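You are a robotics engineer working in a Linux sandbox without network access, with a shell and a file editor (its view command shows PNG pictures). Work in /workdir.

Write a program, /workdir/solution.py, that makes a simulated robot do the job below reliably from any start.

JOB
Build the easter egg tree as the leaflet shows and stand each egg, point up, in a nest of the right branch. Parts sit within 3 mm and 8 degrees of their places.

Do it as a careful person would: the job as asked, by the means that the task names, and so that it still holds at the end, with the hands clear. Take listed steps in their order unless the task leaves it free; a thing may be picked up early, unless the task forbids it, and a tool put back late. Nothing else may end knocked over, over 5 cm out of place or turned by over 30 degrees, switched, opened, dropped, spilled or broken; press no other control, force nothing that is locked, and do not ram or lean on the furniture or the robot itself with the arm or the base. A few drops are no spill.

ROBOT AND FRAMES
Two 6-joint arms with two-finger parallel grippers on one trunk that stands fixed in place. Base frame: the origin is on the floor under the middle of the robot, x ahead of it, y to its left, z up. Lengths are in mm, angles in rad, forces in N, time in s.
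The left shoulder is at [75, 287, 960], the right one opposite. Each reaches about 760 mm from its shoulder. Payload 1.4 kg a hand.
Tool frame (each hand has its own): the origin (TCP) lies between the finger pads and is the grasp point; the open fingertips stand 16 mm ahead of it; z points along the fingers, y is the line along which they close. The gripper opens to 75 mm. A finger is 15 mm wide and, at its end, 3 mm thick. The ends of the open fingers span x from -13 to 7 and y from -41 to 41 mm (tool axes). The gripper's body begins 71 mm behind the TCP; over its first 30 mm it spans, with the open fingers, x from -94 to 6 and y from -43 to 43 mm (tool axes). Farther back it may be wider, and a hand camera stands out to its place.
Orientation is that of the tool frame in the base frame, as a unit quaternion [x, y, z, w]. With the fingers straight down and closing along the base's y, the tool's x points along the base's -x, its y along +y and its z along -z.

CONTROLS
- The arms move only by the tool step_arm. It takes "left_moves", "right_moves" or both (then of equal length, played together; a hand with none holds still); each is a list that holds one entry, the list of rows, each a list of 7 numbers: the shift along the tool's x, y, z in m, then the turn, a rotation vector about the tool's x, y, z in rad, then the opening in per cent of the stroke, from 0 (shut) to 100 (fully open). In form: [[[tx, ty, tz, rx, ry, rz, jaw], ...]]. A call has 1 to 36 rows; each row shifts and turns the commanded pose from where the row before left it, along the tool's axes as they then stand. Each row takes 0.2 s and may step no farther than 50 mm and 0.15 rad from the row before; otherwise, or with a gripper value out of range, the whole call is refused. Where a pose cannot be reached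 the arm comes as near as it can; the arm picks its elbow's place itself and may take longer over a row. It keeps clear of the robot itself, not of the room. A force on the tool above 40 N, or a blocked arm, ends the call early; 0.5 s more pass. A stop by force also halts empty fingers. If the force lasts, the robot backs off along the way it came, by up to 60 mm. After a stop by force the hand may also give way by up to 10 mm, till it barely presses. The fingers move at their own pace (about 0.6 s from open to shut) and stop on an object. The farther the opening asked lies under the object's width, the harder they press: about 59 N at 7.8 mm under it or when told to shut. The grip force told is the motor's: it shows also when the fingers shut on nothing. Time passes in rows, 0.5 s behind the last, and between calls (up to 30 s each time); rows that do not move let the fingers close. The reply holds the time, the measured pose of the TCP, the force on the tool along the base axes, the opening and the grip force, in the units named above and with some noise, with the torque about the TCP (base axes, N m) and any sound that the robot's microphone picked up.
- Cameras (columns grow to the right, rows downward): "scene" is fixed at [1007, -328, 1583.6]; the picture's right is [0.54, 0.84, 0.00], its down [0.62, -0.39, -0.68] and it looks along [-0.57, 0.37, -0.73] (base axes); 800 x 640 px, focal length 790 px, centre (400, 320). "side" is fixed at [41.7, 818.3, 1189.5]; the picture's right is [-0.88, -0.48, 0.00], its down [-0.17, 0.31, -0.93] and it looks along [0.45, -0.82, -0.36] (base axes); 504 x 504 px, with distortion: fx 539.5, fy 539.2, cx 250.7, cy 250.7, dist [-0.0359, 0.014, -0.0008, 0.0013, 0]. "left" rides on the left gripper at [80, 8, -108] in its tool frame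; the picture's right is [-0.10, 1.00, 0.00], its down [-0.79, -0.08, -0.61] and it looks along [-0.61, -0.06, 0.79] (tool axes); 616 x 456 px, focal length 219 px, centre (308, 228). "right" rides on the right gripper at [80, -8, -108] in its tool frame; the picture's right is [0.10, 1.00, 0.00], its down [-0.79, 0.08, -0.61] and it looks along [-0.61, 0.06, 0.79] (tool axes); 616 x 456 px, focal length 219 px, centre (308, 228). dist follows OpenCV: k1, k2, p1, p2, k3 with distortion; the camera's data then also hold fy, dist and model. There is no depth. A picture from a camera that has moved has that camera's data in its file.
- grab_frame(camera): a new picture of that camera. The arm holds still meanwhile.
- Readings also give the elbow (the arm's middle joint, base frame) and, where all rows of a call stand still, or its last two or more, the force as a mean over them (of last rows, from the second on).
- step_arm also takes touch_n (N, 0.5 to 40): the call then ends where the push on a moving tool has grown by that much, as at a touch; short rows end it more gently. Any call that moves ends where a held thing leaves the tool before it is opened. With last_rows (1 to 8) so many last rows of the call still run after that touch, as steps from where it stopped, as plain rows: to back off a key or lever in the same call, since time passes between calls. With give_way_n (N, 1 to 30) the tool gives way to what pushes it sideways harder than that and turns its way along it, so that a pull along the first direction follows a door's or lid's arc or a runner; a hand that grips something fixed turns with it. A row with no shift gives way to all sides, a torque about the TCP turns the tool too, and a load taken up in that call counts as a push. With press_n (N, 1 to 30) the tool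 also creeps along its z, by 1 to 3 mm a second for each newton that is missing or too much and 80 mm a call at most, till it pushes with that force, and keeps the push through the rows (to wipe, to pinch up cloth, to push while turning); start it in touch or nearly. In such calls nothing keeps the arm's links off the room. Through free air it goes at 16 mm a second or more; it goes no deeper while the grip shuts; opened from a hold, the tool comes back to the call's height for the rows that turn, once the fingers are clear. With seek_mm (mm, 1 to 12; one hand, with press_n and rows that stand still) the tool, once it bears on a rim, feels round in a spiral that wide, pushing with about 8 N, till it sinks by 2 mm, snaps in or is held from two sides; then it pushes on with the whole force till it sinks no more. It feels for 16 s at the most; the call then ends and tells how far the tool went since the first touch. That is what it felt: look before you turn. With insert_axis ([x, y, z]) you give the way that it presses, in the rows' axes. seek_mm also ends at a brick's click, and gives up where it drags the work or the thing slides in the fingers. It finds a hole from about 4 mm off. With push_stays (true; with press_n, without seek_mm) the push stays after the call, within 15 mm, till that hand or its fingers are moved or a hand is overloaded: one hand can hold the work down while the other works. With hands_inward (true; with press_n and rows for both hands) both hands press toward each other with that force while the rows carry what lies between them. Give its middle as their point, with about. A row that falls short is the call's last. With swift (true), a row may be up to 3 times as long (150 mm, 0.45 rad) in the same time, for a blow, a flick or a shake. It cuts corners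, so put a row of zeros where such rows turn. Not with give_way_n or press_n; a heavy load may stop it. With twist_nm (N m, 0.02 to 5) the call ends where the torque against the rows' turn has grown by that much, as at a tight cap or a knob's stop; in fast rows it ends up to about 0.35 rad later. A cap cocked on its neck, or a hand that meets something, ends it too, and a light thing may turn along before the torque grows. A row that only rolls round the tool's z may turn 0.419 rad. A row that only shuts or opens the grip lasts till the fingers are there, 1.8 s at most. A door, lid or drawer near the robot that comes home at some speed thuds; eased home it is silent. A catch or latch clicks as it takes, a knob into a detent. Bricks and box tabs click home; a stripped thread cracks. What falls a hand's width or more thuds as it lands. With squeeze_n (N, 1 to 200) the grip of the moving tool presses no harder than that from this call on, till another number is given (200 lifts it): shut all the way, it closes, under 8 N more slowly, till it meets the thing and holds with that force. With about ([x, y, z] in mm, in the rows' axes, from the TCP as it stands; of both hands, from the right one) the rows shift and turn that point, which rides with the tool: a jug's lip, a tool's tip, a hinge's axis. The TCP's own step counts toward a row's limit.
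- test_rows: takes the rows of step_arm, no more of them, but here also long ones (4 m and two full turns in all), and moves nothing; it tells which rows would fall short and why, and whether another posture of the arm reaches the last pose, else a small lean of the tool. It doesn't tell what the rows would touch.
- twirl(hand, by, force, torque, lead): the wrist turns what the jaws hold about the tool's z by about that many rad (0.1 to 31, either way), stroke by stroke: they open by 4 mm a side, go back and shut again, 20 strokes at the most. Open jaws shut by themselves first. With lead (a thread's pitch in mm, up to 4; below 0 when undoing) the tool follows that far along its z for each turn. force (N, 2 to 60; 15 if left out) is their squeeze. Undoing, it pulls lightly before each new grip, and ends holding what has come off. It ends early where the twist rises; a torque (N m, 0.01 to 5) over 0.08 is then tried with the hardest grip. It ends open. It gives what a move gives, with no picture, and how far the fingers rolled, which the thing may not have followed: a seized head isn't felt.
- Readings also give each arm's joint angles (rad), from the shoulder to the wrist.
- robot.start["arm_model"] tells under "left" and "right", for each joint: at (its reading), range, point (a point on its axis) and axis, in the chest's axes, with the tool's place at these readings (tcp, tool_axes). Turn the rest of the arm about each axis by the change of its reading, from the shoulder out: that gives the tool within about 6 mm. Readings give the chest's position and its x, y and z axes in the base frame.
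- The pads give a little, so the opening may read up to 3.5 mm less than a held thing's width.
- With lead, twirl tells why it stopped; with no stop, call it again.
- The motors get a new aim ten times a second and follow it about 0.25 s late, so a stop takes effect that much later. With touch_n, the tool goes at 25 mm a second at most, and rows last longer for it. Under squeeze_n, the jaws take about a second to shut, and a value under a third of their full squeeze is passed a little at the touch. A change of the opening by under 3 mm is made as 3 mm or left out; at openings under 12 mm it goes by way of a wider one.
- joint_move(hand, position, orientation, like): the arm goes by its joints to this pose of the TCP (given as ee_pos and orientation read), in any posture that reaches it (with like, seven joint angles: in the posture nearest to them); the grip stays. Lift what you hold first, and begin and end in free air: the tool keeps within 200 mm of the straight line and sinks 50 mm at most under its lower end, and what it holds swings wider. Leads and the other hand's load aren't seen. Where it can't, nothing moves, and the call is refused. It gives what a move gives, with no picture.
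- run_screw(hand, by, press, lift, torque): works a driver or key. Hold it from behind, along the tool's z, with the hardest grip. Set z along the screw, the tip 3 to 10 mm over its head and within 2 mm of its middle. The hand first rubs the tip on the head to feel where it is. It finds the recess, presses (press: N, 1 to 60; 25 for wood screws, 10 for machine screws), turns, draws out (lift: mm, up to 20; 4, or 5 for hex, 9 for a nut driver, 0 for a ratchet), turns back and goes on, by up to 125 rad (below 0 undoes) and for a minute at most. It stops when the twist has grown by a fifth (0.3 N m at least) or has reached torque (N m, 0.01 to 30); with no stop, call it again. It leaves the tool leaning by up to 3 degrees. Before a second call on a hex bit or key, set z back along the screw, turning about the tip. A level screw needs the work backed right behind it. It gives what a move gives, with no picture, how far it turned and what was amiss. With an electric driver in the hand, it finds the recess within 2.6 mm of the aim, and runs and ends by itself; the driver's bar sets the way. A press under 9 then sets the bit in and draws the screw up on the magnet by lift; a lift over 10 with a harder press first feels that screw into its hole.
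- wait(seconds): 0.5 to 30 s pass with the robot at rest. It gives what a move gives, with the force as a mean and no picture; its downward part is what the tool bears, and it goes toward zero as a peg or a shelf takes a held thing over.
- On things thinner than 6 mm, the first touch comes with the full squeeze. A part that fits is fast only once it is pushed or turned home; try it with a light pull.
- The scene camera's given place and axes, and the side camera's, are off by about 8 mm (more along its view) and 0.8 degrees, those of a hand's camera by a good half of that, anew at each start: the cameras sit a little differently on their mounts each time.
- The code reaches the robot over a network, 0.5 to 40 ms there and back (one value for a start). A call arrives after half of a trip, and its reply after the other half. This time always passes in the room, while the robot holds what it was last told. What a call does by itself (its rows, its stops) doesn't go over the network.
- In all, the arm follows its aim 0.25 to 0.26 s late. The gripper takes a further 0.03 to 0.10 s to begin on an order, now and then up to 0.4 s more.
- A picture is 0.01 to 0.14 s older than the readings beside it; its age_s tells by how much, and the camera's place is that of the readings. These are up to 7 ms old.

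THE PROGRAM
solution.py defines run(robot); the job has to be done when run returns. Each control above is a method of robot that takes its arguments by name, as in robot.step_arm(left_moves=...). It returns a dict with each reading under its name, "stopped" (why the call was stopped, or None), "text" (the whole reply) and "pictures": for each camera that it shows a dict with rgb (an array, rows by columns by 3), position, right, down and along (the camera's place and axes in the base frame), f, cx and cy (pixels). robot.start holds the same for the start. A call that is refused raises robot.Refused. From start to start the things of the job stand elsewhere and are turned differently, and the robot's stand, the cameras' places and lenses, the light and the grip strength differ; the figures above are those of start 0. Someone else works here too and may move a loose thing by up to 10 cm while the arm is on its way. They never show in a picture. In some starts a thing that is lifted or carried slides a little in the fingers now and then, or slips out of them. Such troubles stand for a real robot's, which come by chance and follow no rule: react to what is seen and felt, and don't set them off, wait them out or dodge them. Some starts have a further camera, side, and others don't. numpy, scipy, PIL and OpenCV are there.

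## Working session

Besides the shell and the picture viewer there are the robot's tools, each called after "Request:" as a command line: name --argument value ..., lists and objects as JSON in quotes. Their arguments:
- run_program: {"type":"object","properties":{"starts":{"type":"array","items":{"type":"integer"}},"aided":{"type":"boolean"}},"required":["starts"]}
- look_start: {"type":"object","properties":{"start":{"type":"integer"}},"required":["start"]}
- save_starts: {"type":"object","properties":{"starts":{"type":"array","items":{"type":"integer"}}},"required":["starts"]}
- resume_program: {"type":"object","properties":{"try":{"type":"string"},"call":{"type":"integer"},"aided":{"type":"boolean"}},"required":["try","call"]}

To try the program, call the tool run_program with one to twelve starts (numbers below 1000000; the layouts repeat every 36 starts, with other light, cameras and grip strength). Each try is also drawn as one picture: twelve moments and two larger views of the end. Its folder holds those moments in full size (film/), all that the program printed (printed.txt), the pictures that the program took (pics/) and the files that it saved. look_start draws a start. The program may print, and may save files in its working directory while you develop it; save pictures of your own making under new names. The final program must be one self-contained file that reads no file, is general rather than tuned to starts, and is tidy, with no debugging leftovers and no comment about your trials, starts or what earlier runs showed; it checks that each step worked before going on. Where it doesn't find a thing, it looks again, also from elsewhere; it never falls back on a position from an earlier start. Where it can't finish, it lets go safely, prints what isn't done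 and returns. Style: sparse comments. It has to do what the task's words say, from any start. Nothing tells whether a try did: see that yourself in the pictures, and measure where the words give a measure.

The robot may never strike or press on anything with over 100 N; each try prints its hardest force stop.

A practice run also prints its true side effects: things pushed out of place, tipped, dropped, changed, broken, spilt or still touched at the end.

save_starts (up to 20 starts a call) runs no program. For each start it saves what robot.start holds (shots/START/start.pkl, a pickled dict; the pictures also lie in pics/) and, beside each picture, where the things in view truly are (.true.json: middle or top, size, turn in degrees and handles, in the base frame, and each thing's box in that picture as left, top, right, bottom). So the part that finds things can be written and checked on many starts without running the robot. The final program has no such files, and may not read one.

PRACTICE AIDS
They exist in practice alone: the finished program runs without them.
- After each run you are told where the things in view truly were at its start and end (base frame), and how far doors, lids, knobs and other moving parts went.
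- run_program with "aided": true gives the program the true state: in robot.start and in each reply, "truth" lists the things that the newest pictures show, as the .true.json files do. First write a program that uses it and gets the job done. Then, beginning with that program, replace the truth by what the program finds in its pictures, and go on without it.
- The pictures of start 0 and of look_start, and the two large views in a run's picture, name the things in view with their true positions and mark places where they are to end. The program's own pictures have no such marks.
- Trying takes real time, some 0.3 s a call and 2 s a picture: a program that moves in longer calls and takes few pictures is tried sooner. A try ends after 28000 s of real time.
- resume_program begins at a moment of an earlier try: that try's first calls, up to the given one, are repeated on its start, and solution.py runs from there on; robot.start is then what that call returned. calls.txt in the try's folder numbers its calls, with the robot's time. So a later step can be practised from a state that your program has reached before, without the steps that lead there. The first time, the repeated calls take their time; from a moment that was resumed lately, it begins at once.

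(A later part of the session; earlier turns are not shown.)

```bash
cd /workdir; ls; wc -l src/*.py; cat build.sh; cat src/a_geom.py src/b_shapes.py
```

```text
__pycache__
build.sh
dev
pics
runs
shots
solution.py
src
src_v1
src_v2
start0
   80 src/a_geom.py
  172 src/b_shapes.py
  438 src/c_vision.py
  234 src/d_arm.py
  171 src/e_plan.py
  627 src/f_job.py
 1722 total
#!/bin/bash
cd /workdir
cat src/a_geom.py src/b_shapes.py src/c_vision.py src/d_arm.py src/e_plan.py src/f_job.py > dev/clean.py
if [ "$1" = final ]; then cp dev/clean.py solution.py; else cat dev/clean.py dev/hooks.py $1 > solution.py; fi
python3 -m py_compile solution.py && wc -l dev/clean.py
from collections import Counter
from functools import cache
from itertools import product, takewhile
from types import SimpleNamespace

import cv2
import numpy as np
from scipy import ndimage
from scipy.linalg import block_diag
from scipy.spatial import ConvexHull
from scipy.spatial.distance import cdist
from scipy.spatial.transform import Rotation

DEG = np.pi / 180
UP = np.array([0.0, 0.0, 1.0])


# ---------------------------------------------------------------- poses

def turn(axis, angle):
    c, s = np.cos(angle), np.sin(angle)
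    i, j = (axis + 1) % 3, (axis + 2) % 3
    R = np.eye(3)
    R[i, i] = R[j, j] = c
    R[j, i], R[i, j] = s, -s
    return R


def pose(p=(0, 0, 0), R=np.eye(3)):
    T = np.eye(4)
    T[:3, :3], T[:3, 3] = R, p
    return T


def upright(p, yaw=0.0):
    return pose(p, turn(2, yaw))


def inv(T):
    return pose(-T[:3, :3].T @ T[:3, 3], T[:3, :3].T)


def apply(T, points):
    return np.asarray(points) @ T[:3, :3].T + T[:3, 3]


def rotvec(R):
    return Rotation.from_matrix(R).as_rotvec()


def screw(d):
    return pose(d[:3], Rotation.from_rotvec(d[3:]).as_matrix())


def twist(T):
    return np.r_[T[:3, 3], rotvec(T[:3, :3])]


def shifted(T, d):
    return pose(T[:3, 3] + d, T[:3, :3])


def lean(T):
    return np.arccos(np.clip(T[2, 2], -1, 1))


def heading(T):
    return np.arctan2(T[1, 0] - T[0, 1], T[0, 0] + T[1, 1])


def wrap(angle, period=2 * np.pi):
    return (angle + period / 2) % period - period / 2


def unit(v):
    return v / np.maximum(np.linalg.norm(v, axis=-1, keepdims=True), 1e-9)


def skew(v):
    return np.array([[0, -v[2], v[1]], [v[2], 0, -v[0]], [-v[1], v[0], 0]])


# ---------------------------------------------------------------- shapes (mm)

class Solid:
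    """A convex piece of one stuff. Only its edges within the heights `span` are looked for in pictures."""

    def __init__(self, points, stuff, span=(-np.inf, np.inf)):
        points = np.asarray(points, float)
        hull = ConvexHull(points)
        self.planes, face = np.unique(hull.equations.round(4), axis=0, return_inverse=True)
        i, k = np.nonzero((hull.neighbors > np.arange(len(face))[:, None]) & (face[hull.neighbors] != face[:, None]))
        self.ends = points[np.c_[hull.simplices[i, (k + 1) % 3], hull.simplices[i, (k + 2) % 3]]]
        self.faces = np.c_[face[i], face[hull.neighbors[i, k]]]
        self.sharp = self.planes[self.faces, :3].prod(1).sum(1) < 0.5
        self.triangles, self.normals = points[hull.simplices], hull.equations[:, :3]
        self.points, self.stuff, self.span = points[hull.vertices], STUFFS.index(stuff), span
        self.centre = (points.min(0) + points.max(0)) / 2
        self.radius = np.linalg.norm(points - self.centre, axis=1).max()

    def distance(self, points):
        return (points @ self.planes[:, :3].T + self.planes[:, 3]).max(1)


def box(x, y, z):
    return [(a, b, c) for a in x for b in y for c in z]


def lathe(profile, x=0.0, n=28):
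    a = np.arange(n) * 2 * np.pi / n
    return np.concatenate([np.c_[x + r * np.cos(a), r * np.sin(a), np.full(n, z)] for r, z in profile])


def slab(outline, half):
    return [(x, y, z) for x, z in outline for y in (-half, half)]


def peg(z0, z1):
    return Solid(box((-6.1, 6.1), (-6.1, 6.1), (z0, z1)), 'trunk')


def board_shape():
    rim = ((2.3, 0), (0.7, -0.7), (0, -2.3), (0, -9.5), (0.9, -11.3))
    return [Solid([p for cut, z in rim for p in box((cut - 149.8, 149.8 - cut), (cut - 370, 370 - cut), (z,))], 'board')]


def foot_shape():
    return [Solid(lathe([(60.8, 7.3), (59.5, 15.5), (29.3, FOOT_TOP)], n=48), 'foot'), Solid(lathe([(67, 0), (67, 6.8)]), 'board', UNSEEN)]


def branch_shape(reach):
    bar = [box(side * np.array(x), side * np.array(y), (0, BAR_TOP - 0.2))
           for side in (-1, 1) for x, y in (((7, reach - 21), (-12.3, 12.3)), ((-7, 7), (7, 12.3)))]
    return [Solid(points, 'branch') for points in bar] + [
        Solid(lathe([(22.2, 0.6), (22.9, 6), (22.9, NEST_TOP)], x), 'nest') for x in (-reach, reach)]


def egg_shape(stuff):
    a = np.linspace(0.2, np.pi - 0.2, 13)
    width = 20.85 * np.sin(a) * (1 + 0.14 * np.cos(a) + 0.05 * np.cos(a) ** 2)
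    return [Solid(lathe(zip(width, 27.4 - 28 * np.cos(a)), n=20), stuff, (10, 99))]


def bird_shape():
    tail = [(-24.5, 56.5), (-28.7, 50), (-19.5, 32), (-11, 42)]
    belly = [(-19.5, 32), (-10, 25), (0.8, 22.7), (10.5, 23.7), (21, 33), (5, 43.3), (-11, 42)]
    head = [(21, 33), (22.7, 47), (22, 54.5), (17, 59.7), (9.5, 54.5), (5, 43.3)]
    beak = [(22.7, 47), (28, 51.5), (22, 54.5)]
    return [Solid(slab(WING, 7.4), 'red'), Solid(lathe([(13.5, 0), (13.5, 21.8), (11.5, 24.3)]), 'bird')] + [
        Solid(slab(outline, 7.2), 'bird') for outline in (tail, belly, head, beak)]


def hand_shape(opening):
    solids = [Solid(box((-94, 6), (-46, 46), (-101, -68)), 'grip', UNSEEN),
              Solid(lathe([(33, -101), (33, -200)], -44, 8), 'grip', UNSEEN),
              Solid(box((-20, 92), (-20, 20), (-140, -103)), 'grip', UNSEEN)]
    for side in (-1, 1):
        rings = [box((back, 6.5), side * (opening / 2 + np.array([-0.4, thick])), (z,)) for z, back, thick in
                 ((14, -5.5, 2.2), (-11, -24.3, 6.4), (-37, -43, 16.7), (-58, -92, 24), (-80, -94, 24))]
        solids += [Solid(a + b, 'grip', (-28, 20)) for a, b in zip(rings, rings[1:])]
    return solids


# Log colour beside that of the board (red over green, green over blue, brightness): the path that shade and gloss
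# take each stuff along, and the spread about it. The grip stands for all that is grey.
COLOURS = {
    'table': ([(-0.30, -0.08, -0.55), (-0.30, -0.12, -0.27), (-0.27, -0.14, -0.1)], (0.032, 0.034, 0.2)),
    'board': ([(0.03, 0.05, -0.25), (0, 0, 0), (-0.04, -0.05, 0.15)], (0.018, 0.024, 0.16)),
    'trunk': ([(0.29, 0.22, -1.12), (0.18, 0, -0.75)], (0.033, 0.045, 0.3)),
    'foot': ([(0.53, 0.19, -1.2), (0.31, -0.06, -0.8), (0.03, -0.21, -0.2)], (0.06, 0.045, 0.22)),
    'branch': ([(-0.25, 0.05, -0.2), (-0.5, 0.15, -0.8), (-0.47, 0.22, -1.2)], (0.08, 0.065, 0.22)),
    'nest': ([(0.04, 0.3, -0.15), (0.14, 0.46, -1.0)], (0.028, 0.07, 0.24)),
    'red': ([(0.5, 0, -0.8), (1.03, -0.09, -1.0), (0.2, -0.21, -0.1)], (0.11, 0.08, 0.24)),
    'blue': ([(-0.13, -0.38, -0.5), (-0.28, -0.63, -0.66), (-0.55, -0.85, -0.72)], (0.055, 0.045, 0.33)),
    'yellow': ([(0.04, 0.3, 0), (0.13, 0.7, -0.5), (0.14, 1.2, -0.55)], (0.04, 0.14, 0.28)),
    'bird': ([(0.08, 0.14, -0.7), (-0.06, -0.05, 0.1)], (0.022, 0.032, 0.24)),
    'grip': ([(-0.03, -0.12, -1.3), (-0.14, -0.28, -0.9), (-0.09, -0.23, 0.2)], (0.04, 0.05, 0.45)),
}
STUFFS = list(COLOURS)
PALE, REDS, GREENS, OCHRES = ([STUFFS.index(stuff) for stuff in kin.split()]
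                              for kin in ('board bird', 'red foot trunk', 'table branch', 'nest yellow trunk'))
UNSEEN = (0, 0)
FOOT_TOP, TRUNK_TOP, BAR_TOP, NEST_TOP = 26.0, 34.0, 12.0, 17.3
WING = [(-14.6, 38.7), (8.2, 33.5), (-3.1, 27.1)]
REACH = {'long branch': 110.0, 'middle branch': 85.0, 'short branch': 57.0}
PEGS = {'peg': (FOOT_TOP, 42.0), 'trunk piece': (TRUNK_TOP, 62.0)}
SHAPES = {
    'board': board_shape(),
    'foot': foot_shape(),
    'peg': [peg(FOOT_TOP + 1.2, 42)],
    'trunk piece': [Solid(lathe([(13.55, 0), (13.55, TRUNK_TOP)]), 'trunk'), peg(TRUNK_TOP, 62)],
    'bird': bird_shape(),
    **{kind: branch_shape(reach) for kind, reach in REACH.items()},
    **{stuff + ' egg': egg_shape(stuff) for stuff in ('red', 'blue', 'yellow')},
}


class Body:
    """A pose on a parent (None: the room), with its covariance in the body's own axes."""

    def __init__(self, T, spread=(1, 1, 1, 1, 1, 1), parent=None):
        self.put(T, spread, parent)

    @property
    def T(self):
        return self.parent.T @ self.local if self.parent else self.local

    def put(self, T, spread, parent=None):
        self.parent, self.local, self.cov = parent, inv(parent.T) @ T if parent else T, np.zeros((6, 6))
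        self.loosen(spread)

    def loosen(self, spread):
        """Add doubt: mm along and degrees about the base axes."""
        R = np.kron(np.eye(2), self.T[:3, :3])
        self.cov = self.cov + R.T @ np.diag((np.array(spread) * np.repeat([1, DEG], 3)) ** 2) @ R

    def chain(self):
        return [self] + (self.parent.chain() if self.parent else [])

    def levelled(self):
        """The pose that it would have if neither it nor anything under it leaned."""
        T = upright(self.local[:3, 3], heading(self.local))
        return self.parent.levelled() @ T if self.parent else T


class Thing(Body):
    def __init__(self, kind, T, spread, parent=None):
        super().__init__(T, spread, parent)
        self.kind, self.solids = kind, SHAPES.get(kind)


def cast(things, eye, rays):
    """Where rays from the eye first meet the things: depth, index of the thing, stuff and surface normal."""
    n = len(rays)
    depth, owner, stuff, normal = np.full(n, 1e4), np.full(n, -1), np.zeros(n, int), np.zeros((n, 3))
    for index, thing in enumerate(things):
        T = thing.T
        origin, local = apply(inv(T), eye), rays @ T[:3, :3]
        for solid in thing.solids:
            to = solid.centre - origin
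            near = np.flatnonzero(to @ to - np.maximum(local @ to, 0) ** 2 < solid.radius ** 2)
            if not len(near):
                continue
            slope = local[near] @ solid.planes[:, :3].T
            t = -(solid.planes[:, :3] @ origin + solid.planes[:, 3]) / np.where(slope == 0, 1e-12, slope)
            enter = np.where(slope < 0, t, -np.inf)
            first = enter.max(1)
            hit = (first < np.where(slope < 0, np.inf, t).min(1)) & (first > 20) & (first < depth[near])
            k = near[hit]
            depth[k], owner[k], stuff[k] = first[hit], index, solid.stuff
            normal[k] = solid.planes[enter[hit].argmax(1), :3] @ T[:3, :3].T
    return depth, owner, stuff, normal
```

```bash
cd /workdir; cat src/c_vision.py
```

```text
# ---------------------------------------------------------------- seeing

def mode(samples, start, width):
    for _ in range(6):
        weight = np.exp(-0.5 * (((samples - start) / width) ** 2).sum(1))
        start = (weight @ samples + 2 * start) / (weight.sum() + 2)
    return start


TONE_LEAST, TONE_STEP, TONE_CELLS = np.array([-0.9, -1.1, -2.4]), np.array([0.016, 0.02, 0.15]), (140, 140, 22)


@cache
def colour_table():
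    """The odds of each stuff, on a grid of colours."""
    cells, table = np.float32(np.indices(TONE_CELLS).reshape(3, -1).T * TONE_STEP + TONE_LEAST), []
    for path, spread in COLOURS.values():
        beads = np.concatenate([np.linspace(a, b, 8) for a, b in zip(path, path[1:])])
        table.append(((1 + cdist(cells / spread, beads / spread, 'sqeuclidean') / 8) ** -5.5).mean(1) / np.prod(spread) / 16)
    return np.float32(table)


class View:
    """A picture from a hand camera, whose pose is the body `eye`."""

    def __init__(self, picture, eye):
        self.eye, self.f = eye, picture['f']
        self.centre = np.array([picture['cx'], picture['cy']]) - 0.5
        self.rgb = cv2.GaussianBlur(np.asarray(picture['rgb'], np.float32), (0, 0), 0.6)
        self.size = np.array(self.rgb.shape[1::-1])
        r, g, b = np.log(self.rgb + 8).transpose(2, 0, 1)
        self.tone = np.stack([r - g, g - b, (r + g + b) / 3], -1)

    def project(self, points):
        c = apply(inv(self.eye.T), points)
        return c[..., :2] / np.maximum(c[..., 2:], 1e-3) * self.f + self.centre

    def inside(self, u, border=0):
        return ((u >= border) & (u <= self.size - 1 - border)).all(-1)

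    def rays(self, u):
        return unit(np.c_[(u - self.centre) / self.f, np.ones(len(u))])

    def cast(self, things, u):
        T = self.eye.T
        return cast(things, T[:3, 3], self.rays(u) @ T[:3, :3].T)

    def grid(self, step):
        return np.mgrid[:self.size[1]:step, :self.size[0]:step][::-1].transpose(1, 2, 0)

    def at(self, image, u):
        u = np.rint(np.clip(u, 0, self.size - 1)).astype(int)
        return image[u[..., 1], u[..., 0]]

    def balance(self, things, board=None):
        """Rate each pixel as each stuff, with the board and the table setting the colours. Returns the board's."""
        u = self.grid(8).reshape(-1, 2)
        tones, on_board = self.at(self.tone, u), self.cast(things, u)[2] == STUFFS.index('board')
        width, step = np.array([0.05, 0.07, 0.4]), np.mean(COLOURS['table'][0], 0)
        if board is None:
            fits = [np.exp(-0.5 * (((tones[:, None] - tones[on_board][::5] - d) / width) ** 2).sum(2)) for d in (0, step)]
            board = tones[on_board][::5][(fits[0][on_board].sum(0) * fits[1].sum(0)).argmax()]
        board = mode(tones[on_board], board, width)
        table = mode(tones[~on_board], board + step, width)
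        light = table - step if np.mean(self.at(self.rgb, u)[on_board, 0] > 250) > 0.3 else board
        cells = [np.ravel_multi_index(np.moveaxis(np.rint((self.tone - zero - TONE_LEAST) / TONE_STEP).astype(int), 2, 0), TONE_CELLS, 'clip')
                 for zero in (light, board)]
        self.odds = np.array([odds[cells[i in PALE]] for i, odds in enumerate(colour_table())])
        # For each stuff: 1 where a pixel may be of it, -1 where it is plainly another, 0 where that cannot be told.
        rival = self.odds[:-1].max(0)
        agree = self.odds > rival / 5
        agree[PALE] = agree[PALE].any(0)
        akin = agree.copy()
        for kin in (REDS, GREENS, OCHRES):
            akin[kin] |= agree[kin].any(0)
        self.verdict = (np.int8(agree) - ~akin) * (rival > np.maximum(self.odds[-1], 0.3))
        return board

    def verdicts(self, stuff, u):
        col, row = np.moveaxis(np.clip(u + 0.5, 0, self.size - 1).astype(int), -1, 0)
        return self.verdict[stuff, row, col] * self.inside(u)

    def samples(self, things, wanted, margin):
        """Points on the wanted things, in the camera's axes, with their stuffs; small patches get more than their share."""
        u = np.mgrid[-margin:self.size[0] + margin:6, -margin:self.size[1] + margin:6].reshape(2, -1).T
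        depth, owner, stuff, _ = self.cast(things, u)
        patch = (owner + 1) * len(STUFFS) + stuff
        chance = np.sqrt(32 / np.bincount(patch)[patch]) * np.array([thing in wanted for thing in things] + [False])[owner]
        keep = np.random.default_rng(0).random(len(u)) < chance
        return self.rays(u[keep]) * depth[keep, None], stuff[keep]

    def discord(self, points, stuff, moves=np.zeros((1, 6))):
        """For each small move of the camera, the share of the points that fall on a wrong colour."""
        c = points - moves[:, None, :3] - np.cross(moves[:, None, 3:], points)
        verdict = self.verdicts(stuff, c[..., :2] / np.maximum(c[..., 2:], 1) * self.f + self.centre)
        return ((verdict < 0).sum(1) + 5) / ((verdict != 0).sum(1) + 20)

    def align(self, things, wanted, cov):
        """Move the camera, within the doubt `cov`, to where the picture's colours best agree with the things."""
        rng, root, (points, stuff) = np.random.default_rng(0), np.linalg.cholesky(cov), self.samples(things, wanted, 48)
        tries, best = rng.normal(size=(900, 6)), np.zeros((1, 6))
        for _ in range(7):
            tries = np.r_[best, tries]
            best = tries[np.argsort(self.discord(points, stuff, tries @ root.T) + 0.006 * (tries ** 2).sum(1))[:20]]
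            tries = best[rng.integers(20, size=250)] + rng.multivariate_normal(np.zeros(6), np.cov(best.T) * 0.4, 250)
        self.eye.local = self.eye.local @ screw(root @ best[0])

    def locate(self, things, wanted):
        """Fit the camera to the edges of the wanted things, by way of their colours if need be. Returns the fit's merit."""
        eye, start, cov, fits = self.eye, self.eye.local, self.eye.cov, []
        for widen in (0, 2, 10):
            eye.local, eye.cov = start, cov
            if widen:
                self.align(things, wanted, (cov + np.diag(np.repeat([2, 0.01], 3) ** 2)) * widen)
            refine([self], things, [eye], (12, 6, 3), wanted)
            found = self.last.found
            fits.append((found.sum() / (len(found) + 20) - 2 * self.discord(*self.samples(things, wanted, 0))[0], eye.local))
            if fits[-1][0] > 0.4:
                break
        merit, eye.local = max(fits, key=lambda fit: fit[0])
        return merit

    def outline(self, things, wanted):
        """Points on the visible edges of the wanted things, their normals in the picture and the stuff on either side."""
        eye, parts = self.eye.T[:3, 3], []
        for thing in wanted:
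            T = thing.T
            origin = apply(inv(T), eye)
            for solid in thing.solids:
                front = (solid.planes[:, :3] @ origin + solid.planes[:, 3] > 0)[solid.faces]
                ends = solid.ends[(front[:, 0] != front[:, 1]) | (front.all(1) & solid.sharp)]
                gap = (6 if thing.kind == 'board' else 3) * max(np.linalg.norm(origin - solid.centre), 100) / self.f
                marks = np.r_[0, np.cumsum(np.linalg.norm(ends[:, 1] - ends[:, 0], axis=1))]
                along = np.arange(gap / 2, marks[-1], gap)
                k = np.searchsorted(marks, along) - 1
                way = unit(ends[k, 1] - ends[k, 0])
                x = ends[k, 0] + way * (along - marks[k])[:, None]
                rows = np.c_[x, apply(T, x), way @ T[:3, :3].T, np.full(len(x), things.index(thing))]
                parts.append(rows[(x[:, 2] > solid.span[0]) & (x[:, 2] < solid.span[1])])
        rows = np.concatenate(parts)
        rows = rows[self.inside(self.project(rows[:, 3:6]), 4)]
        local, world, way, owner = rows[:, :3], rows[:, 3:6], rows[:, 6:9], rows[:, 9].astype(int)
        u, far = self.project(world), np.linalg.norm(world - eye, axis=1)
        n = unit(self.project(world + 0.1 * way) - u) @ [[0, 1], [-1, 0]]
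        depth, met, stuff, normal = (a.reshape(3, len(u), *a.shape[1:])
                                     for a in self.cast(things, np.r_[u, u - 1.2 * n, u + 1.2 * n]))
        hidden = (depth[0] < far - 1) | ((met[1:] != owner) & (depth[1:] < far - 8)).any(0) | (met[1:] != owner).all(0)
        plain = (stuff[1] == stuff[2]) & ((normal[1] * normal[2]).sum(1) > 0.8) & (abs(depth[1] - depth[2]) < 8)
        keep = ~hidden & ~plain & (stuff[1:] != STUFFS.index('grip')).any(0)
        return SimpleNamespace(local=local[keep], owner=owner[keep], u=u[keep], n=n[keep], sides=stuff[1:, keep])

    def across(self, m, steps):
        """The colours at these steps (pixels) across the outline m, and where they were taken."""
        line = np.float32(m.u[:, None] + m.n[:, None] * steps[:, None])
        beside = np.float32(m.n @ [[0, 1], [-1, 0]])[:, None]
        if not len(line):
            return np.zeros((0, len(steps), 3)), line
        return sum(cv2.remap(self.rgb, line + k * beside, None, cv2.INTER_LINEAR, borderMode=cv2.BORDER_REPLICATE)
                   for k in (-1, 0, 1)) / 3, line

    def match(self, things, wanted, reach):
        """The outline, with the best edge within reach (pixels) across each point and how good that edge is."""
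        m = self.outline(things, wanted)
        steps = np.arange(-reach - 5, reach + 5.1, 0.5)
        rgb, line = self.across(m, steps)
        slope = np.linalg.norm(np.gradient(rgb, axis=1), axis=2) * 2
        pixel = np.rint(np.clip(line, 0, self.size - 1)).astype(int)
        first, second = (self.odds[side[:, None], pixel[..., 1], pixel[..., 0]] for side in m.sides)
        vote = ndimage.uniform_filter1d((first - second) / (first + second + 1), 7, axis=1)
        change = (np.roll(vote, 6, 1) - np.roll(vote, -6, 1)) / 2
        alike = np.isin(m.sides, [STUFFS.index('bird'), STUFFS.index('board')]).all(0) | (m.sides[0] == m.sides[1])
        trust = np.where(alike[:, None], 0.3 * (reach < 5), np.clip(change + 0.2 * (reach < 5), 0, 1))
        peak = (slope >= np.roll(slope, 1, 1)) & (slope >= np.roll(slope, -1, 1)) & (abs(steps) <= reach) & (slope > 2.5)
        merit = peak * trust * np.minimum(slope / 12, 1)
        j = np.clip((merit * slope ** 0.3 * np.exp(-0.5 * (steps / reach) ** 2)).argmax(1), 1, len(steps) - 2)
        a, b, c = (slope[np.arange(len(j)), j + k] for k in (-1, 0, 1))
        m.goal = m.u + m.n * (steps[j] + np.clip(0.25 * (a - c) / np.minimum(a - 2 * b + c, -1e-6), -1, 1))[:, None]
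        m.weight = merit[np.arange(len(j)), j]
        return m


def refine(views, things, free, reaches, wanted=None):
    """Move the free bodies until the things' outlines lie on the edges in the views.

    Returns, for each thing, how many outline points were in sight and which share of them found an edge.
    """
    priors = [(vars(body).pop('rest', body.local), np.linalg.inv(body.cov)) for body in free]
    for reach in reaches:
        matches = [view.match(things, wanted or things, reach) for view in views]
        for tolerance in np.array([1, 0.7, 0.5, 0.4]) * reach / 4 + 0.3:
            H, g = block_diag(*[P for _, P in priors]), np.concatenate(
                [P @ twist(inv(body.local) @ rest) for body, (rest, P) in zip(free, priors)])
            poses = np.array([thing.T for thing in things])
            for view, m in zip(views, matches):
                world = np.einsum('nij,nj->ni', poses[m.owner, :3], np.c_[m.local, np.ones(len(m.local))])
                m.miss = ((m.goal - view.project(world)) * m.n).sum(1)
                c = apply(inv(view.eye.T), world)
                push = (np.c_[m.n, -(m.n * c[:, :2]).sum(1) / c[:, 2]] * view.f / c[:, 2:]) @ view.eye.T[:3, :3].T
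                J = np.zeros((len(world), 6 * len(free)))
                for i, body in enumerate(free):
                    sign = np.array([body in thing.chain() for thing in things])[m.owner] * 1.0 - (body is view.eye)
                    k, T = np.flatnonzero(sign), body.T
                    along = push[k] @ T[:3, :3] * sign[k, None]
                    J[k, 6 * i:6 * i + 6] = np.c_[along, np.cross(apply(inv(T), world[k]), along)]
                weight = m.weight / (1 + (m.miss / tolerance) ** 2) ** 2 / max(0.7, tolerance) ** 2
                H, g = H + J.T @ (J * weight[:, None]), g + J.T @ (weight * m.miss)
            for body, d in zip(free, np.linalg.solve(H, g).reshape(-1, 6)):
                body.local = body.local @ screw(d)
    cov = np.linalg.inv(H)
    for i, body in enumerate(free):
        body.cov = cov[6 * i:6 * i + 6, 6 * i:6 * i + 6]
    for view, m in zip(views, matches):
        view.last, m.found = m, (m.weight > 0.05) & (abs(m.miss) < 1)
    owner, found = np.concatenate([m.owner for m in matches]), np.concatenate([m.found for m in matches])
    return {thing: ((owner == i).sum(), found[owner == i].sum() / max((owner == i).sum(), 1)) for i, thing in enumerate(things)}


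# ---------------------------------------------------------------- finding

def resting(kind):
    """The ways a thing can rest on a level surface, as poses about a point of that surface."""
    def spun(T, step, end=360):
        return [upright((0, 0, 0), yaw) @ T for yaw in np.arange(0, end, step) * DEG]

    if kind in REACH:
        return spun(np.eye(4), 4, 180)
    if kind == 'bird':
        sides = [pose((0, 32 * s, 13.5), turn(0, 99 * s * DEG)) for s in (-1, 1)]
        return spun(np.eye(4), 8) + spun(sides[0], 8) + spun(sides[1], 8)
    lying = pose((-24, 0, 13.5 if kind == 'trunk piece' else 21), turn(1, np.pi / 2))
    return [np.eye(4)] + ([] if kind == 'foot' else spun(lying, 15))


@cache
def skin(kind):
    """Points spread over a thing's surface, with their normals, the area each stands for and their stuff."""
    rng, parts = np.random.default_rng(0), []
    solids = [solid for solid in SHAPES[kind] if solid.span != UNSEEN]
    for solid in solids:
        t = solid.triangles
        area = np.linalg.norm(np.cross(t[:, 1] - t[:, 0], t[:, 2] - t[:, 0]), axis=1) / 2
        k = rng.choice(len(t), 400, p=area / area.sum())
        points = np.einsum('nk,nkj->nj', rng.dirichlet([1, 1, 1], 400), t[k])
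        bare = np.flatnonzero(np.all([(other.distance(points) > 0.19) | (other is solid) for other in solids], 0))
        few = bare[:180 // len(solids)]
        parts.append((points[few], solid.normals[k[few]], np.full(len(few), area.sum() * len(bare) / 400 / len(few)),
                      np.full(len(few), solid.stuff)))
    return [np.concatenate(a) for a in zip(*parts)]


def likeness(views, things, thing):
    """A thing's pixels: the share with a wrong colour (of its worst stuff), the count with the right one, the share in sight."""
    points, normals, area, stuff = skin(thing.kind)
    points, normals, tally, shown = apply(thing.T, points), normals @ thing.T[:3, :3].T, np.zeros((3, len(STUFFS))), 0
    for view in views:
        to_eye, u = view.eye.T[:3, 3] - points, view.project(points)
        far = np.linalg.norm(to_eye, axis=1)
        facing, bare = (to_eye * normals).sum(1) / far, view.cast(things, u)[0] > far - 1.5
        pixels, verdict = area * facing * (facing > 0.3) * (view.f / far) ** 2, view.verdicts(stuff, u) * bare
        tally += [np.bincount(stuff, pixels * view.inside(u) * (verdict == sign), len(STUFFS)) for sign in (-1, 0, 1)]
        shown = max(shown, pixels @ (bare & view.inside(u)) / pixels.sum())
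    return SimpleNamespace(wrong=(tally[0] / ((1, 0.5, 1) @ tally + 30)).max(), right=tally[2].sum(), shown=shown)


def gains(view, things):
    """For every third pixel: how much better each stuff explains it than the things do, and their depth."""
    u = view.grid(3)
    depth, _, stuff, _ = view.cast(things, u.reshape(-1, 2))
    odds, stuff = view.odds[:, ::3, ::3], stuff.reshape(u.shape[:2])
    known = np.where(stuff < 2, odds[:2].max(0), np.take_along_axis(odds, stuff[None], 0)[0])
    return np.clip(np.log((odds + 1) / (known + 1)), -2.5, 2.5) * view.verdict[:, ::3, ::3].any(0), depth.reshape(u.shape[:2])


def evidence(views, maps, surface, T, shifts):
    """How much a thing posed at T and moved by each of the shifts adds to explaining the views."""
    points, normals, area, stuff = surface
    points, normals, total = apply(T, points), normals @ T[:3, :3].T, 0
    for view, (gain, depth) in zip(views, maps):
        to_eye = view.eye.T[:3, 3] - points - shifts[:, None]
        far = np.linalg.norm(to_eye, axis=2)
        pixels = area * np.maximum((to_eye * normals).sum(2), 0) * view.f ** 2 / far ** 3
        u = view.project(points + shifts[:, None])
        col, row = np.moveaxis(((np.clip(u, 0, view.size - 3) + 1.5) / 3).astype(int), 2, 0)
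        total = total + (gain[stuff, row, col] * pixels * view.inside(u) * (depth[row, col] > far - 6)).sum(1)
    return total


def candidates(views, things, kind, spots, seats):
    """The likeliest poses of one more thing of this kind, resting on one of the spots or in one of the seats."""
    maps, surface, rests = [gains(view, things) for view in views], skin(kind), resting(kind)
    hint = 0
    for view, (gain, _) in zip(views, maps):
        near, u = ndimage.uniform_filter(gain[SHAPES[kind][0].stuff], 3), view.project(spots + UP * 16)
        hint = hint + np.maximum(near[tuple((np.clip(u, 0, view.size - 1)[:, ::-1] / 3).astype(int).T)], 0) * view.inside(u)
    spots = spots[np.argsort(-hint)[:max(min((hint > 0.5).sum(), 900), 1)]]
    scores = np.array([evidence(views, maps, surface, T, spots) for T in rests])
    ways, least = np.array([T[:3, 2] for T in rests]), max(0.2 * scores.max(), 30)
    found = [T for T in seats if evidence(views, maps, surface, T, np.zeros((1, 3)))[0] > least]
    for standing in (True, False) * 4:
        i, j = np.unravel_index((scores * ((ways[:, 2:] > 0.5) == standing)).argmax(), scores.shape)
        if scores[i, j] > least:
            found.append(shifted(rests[i], spots[j]))
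            scores[np.ix_(np.linalg.norm(ways - ways[i], axis=1) < 1, np.linalg.norm(spots - spots[j], axis=1) < 14)] = 0
    return found


def wings(view, things):
    """The red patches in a view that have pale wood all round them and are none of the things, each as its pixels."""
    red = view.odds[REDS].max(0) > np.delete(view.odds, REDS, 0).max(0)
    pale = view.odds[PALE].max(0) > np.delete(view.odds, PALE, 0).max(0) / 4
    labels, found = ndimage.label(red, np.ones((3, 3)))[0], []
    for i, (rows, cols) in enumerate(ndimage.find_objects(labels)):
        window = np.s_[max(rows.start - 5, 0):rows.stop + 5, max(cols.start - 5, 0):cols.stop + 5]
        away, green = ndimage.distance_transform_edt(labels[window] != i + 1), view.rgb[window][..., 1]
        rim = (away > 2) & (away < 3.5)
        if 8 < (away == 0).sum() < 3000 and pale[window][rim].mean() > 0.65:
            half = (np.percentile(green[away == 0], 10) + np.median(green[rim])) / 2
            patch, rim = (np.argwhere(mask)[:, ::-1] + (window[1].start, window[0].start) for mask in ((away < 2) & (green < half), rim))
            within, around = (np.isin(view.cast(things, u)[2], REDS).sum() / max(len(u), 1) for u in (patch, rim))
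            vivid = len(patch) > 20 and np.percentile(view.at(view.tone, patch)[:, 0], 80) > np.median(view.at(view.tone, rim)[:, 0]) + 0.35
            if vivid and (within < 0.2 or around > within - 0.15):
                found.append(patch)
    return found


def bird_candidates(views, things, kind, spots, seats):
    """The bird has the board's colour, so it is sought by its wing: resting poses that lay the wing on a red patch."""
    found, best = [], []
    for view in views:
        eye = view.eye.T[:3, 3]
        for patch, rest, level in product(wings(view, things), resting(kind), (spots[:, 2].min(), spots[:, 2].max())):
            ray = view.eye.T[:3, :3] @ np.r_[(patch.mean(0) - view.centre) / view.f, 1]
            corners = apply(rest, [(x, -7.4 * np.sign(ray @ rest[:3, 1]), z) for x, z in WING]) + UP * level
            shift = eye + ray * (corners[:, 2].mean() - eye[2]) / ray[2] - corners.mean(0)
            triangle = np.c_[view.project(corners + shift), np.ones(3)]
            shared = (np.c_[patch, np.ones(len(patch))] @ np.linalg.pinv(triangle) > -0.03).all(1).sum()
            overlap = shared / (abs(np.linalg.det(triangle)) * 0.6 + len(patch) - shared)
            if overlap > 0.65 and ray[2] < 0 and np.linalg.norm(spots - shift - UP * level, axis=1).min() < 9:
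                found.append((shifted(rest, shift + UP * level), overlap))
    for T, _ in sorted(found, key=lambda pair: -pair[1]):
        if all(np.linalg.norm((T - other)[:3] * (1, 1, 1, 0.02)) > 0.5 for other in best):
            best.append(T)
    return best[:12] + seats


def riders(things, thing):
    return [other for other in things if thing in other.chain()]


def fit_alone(views, things, thing, T, spread, reaches):
    """Fit one thing, with all that it carries, from the pose T, and tell how well the views bear it out."""
    thing.put(T, spread, thing.parent)
    refine(views, things, [thing], reaches, riders(things, thing))
    found, weight, miss = np.concatenate([(view.last.found, view.last.weight, view.last.miss) for view in views], 1)
    fit = likeness(views, things, thing)
    fit.quality = (found + weight * np.exp(-2 * miss ** 2)).sum() / (len(miss) + 10) - fit.wrong
    fit.share, fit.T, fit.cov = found.sum() / max(len(miss), 1), thing.T, thing.cov
    return fit


def keep_best(thing, fits):
    best = max(fits, key=lambda fit: fit.quality)
    thing.put(best.T, np.zeros(6), thing.parent)
    thing.cov = best.cov
    return best


def fit_spin(views, things, thing):
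    """Turn a thing with a square peg about its axis to where the peg's edges stand out best."""
    start, angles, scores = thing.local, np.arange(-45, 45, 3) * DEG, []
    for angle in angles:
        thing.local, score = start @ upright((0, 0, 0), angle), 0
        for view in views:
            m = view.outline(things, [thing])
            tones = np.log(view.across(m, np.arange(-1.4, 1.5, 0.7))[0][m.local[:, 2] > PEGS[thing.kind][0] + 1] + 8)
            contrast = np.linalg.norm(tones[:, 2:] - tones[:, :-2], axis=2).max(1)
            score += (contrast / (contrast + 0.12) - 0.3).sum()
        scores.append(score + np.exp(-(angle / 0.15) ** 2))
    thing.local = start @ upright((0, 0, 0), angles[np.argmax(scores)])
    thing.cov[5, 5] += (2 * DEG) ** 2
    refine(views, things, [thing], (2, 1.5), [thing])


def fit_tipping(views, things, branch):
    """Fit a branch and all above it, trying the angles that an egg may have tipped it to."""
    level = upright(branch.T[:3, 3], heading(branch.T))
    poses = [branch.T] + [level @ pose(R=turn(1, angle * DEG)) for angle in (0, -3.5, 3.5, -7, 7)]
    keep_best(branch, [fit_alone(views, things, branch, T, (3, 2, 1, 2, 2, 1.5), (7, 3, 1.5)) for T in poses])


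def fit_widely(views, things, thing, axes, spread):
    """Fit a thing from many poses that are strewn round its present one by `spread` (mm, degrees) in the given axes."""
    rng, fits = np.random.default_rng(0), [fit_alone(views, things, thing, thing.T, (1, 1, 1, 1, 1, 1), (3, 1.5))]
    fits[0].quality += 0.15
    for scale in np.linspace(1.2, 0.4, 24):
        best = keep_best(thing, fits)
        if best.share > 0.8:
            break
        frame = pose(apply(best.T, skin(thing.kind)[0].mean(0)), axes)
        T = frame @ screw(rng.normal(size=6) * spread * np.repeat([scale, scale * DEG], 3)) @ inv(frame) @ best.T
        fits.append(fit_alone(views, things, thing, T, (4, 4, 4, 6, 6, 6), (10, 5, 2.5, 1.5)))
    return keep_best(thing, fits).share


def find(views, things, kind, spots, seats):
    """The best fit of one more thing of this kind to the views, with the trust that it earns; or None."""
    thing, fits = Thing(kind, np.eye(4), np.ones(6)), []
    for T in (bird_candidates if kind == 'bird' else candidates)(views, things, kind, spots, seats):
        lying = lean(T) > 1
        spread = (5, 5, 2, 10, 10, 15) if lying else (5, 5, 0.1, 0.1, 0.1, 15)
        fit = fit_alone(views, things + [thing], thing, T, spread, (8, 4, 2, 1.5))
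        fit.thing = Thing(kind, fit.T, spread)
        fit.trust = (fit.quality + 0.25 * (kind == 'bird') - 0.1 * lying) * min(fit.shown / 0.7, 1)
        if fit.quality > 0.35 and fit.wrong < 0.3 and fit.right > 60 and Room(things).gap(part_balls(kind, fit.T)) > -6:
            fits.append(fit)
    return max(fits, key=lambda fit: fit.trust * fit.right ** 0.2, default=None)


def find_board(view, level):
    """Where a level board at this height best lies between table on all sides, as the view shows it."""
    area = Thing('board', upright((450, 0, level)), np.ones(6))
    area.solids = [Solid(box((-250, 250), (-600, 600), (-1, 0)), 'board')]
    tone = view.balance([area])
    cells = np.mgrid[50:950:5, -800:800:5].transpose(1, 2, 0)
    u = view.project(np.dstack([cells, np.full(cells.shape[:2], level)]))
    table, board = view.at(view.odds[0], u), view.at(view.odds[1], u)
    vote = np.float32((board - table) / (board + table + 1) * view.inside(u))
    best = []
    for yaw in np.arange(-9, 10, 3) * DEG:
        off = abs(np.mgrid[-230:231:5, -440:441:5].transpose(1, 2, 0) @ turn(2, yaw)[:2, :2]) - (150, 370)
        edge = off.max(2)
        score = cv2.filter2D(vote, -1, np.float32(np.where(edge < 0, 0.3 + 0.7 * (edge > -40), -1.0 * (edge < 40))),
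                             borderType=cv2.BORDER_CONSTANT)
        best.append((score.max(), yaw, *cells.reshape(-1, 2)[score.argmax()]))
    _, yaw, x, y = max(best)
    return upright((x, y, level), yaw), tone
```

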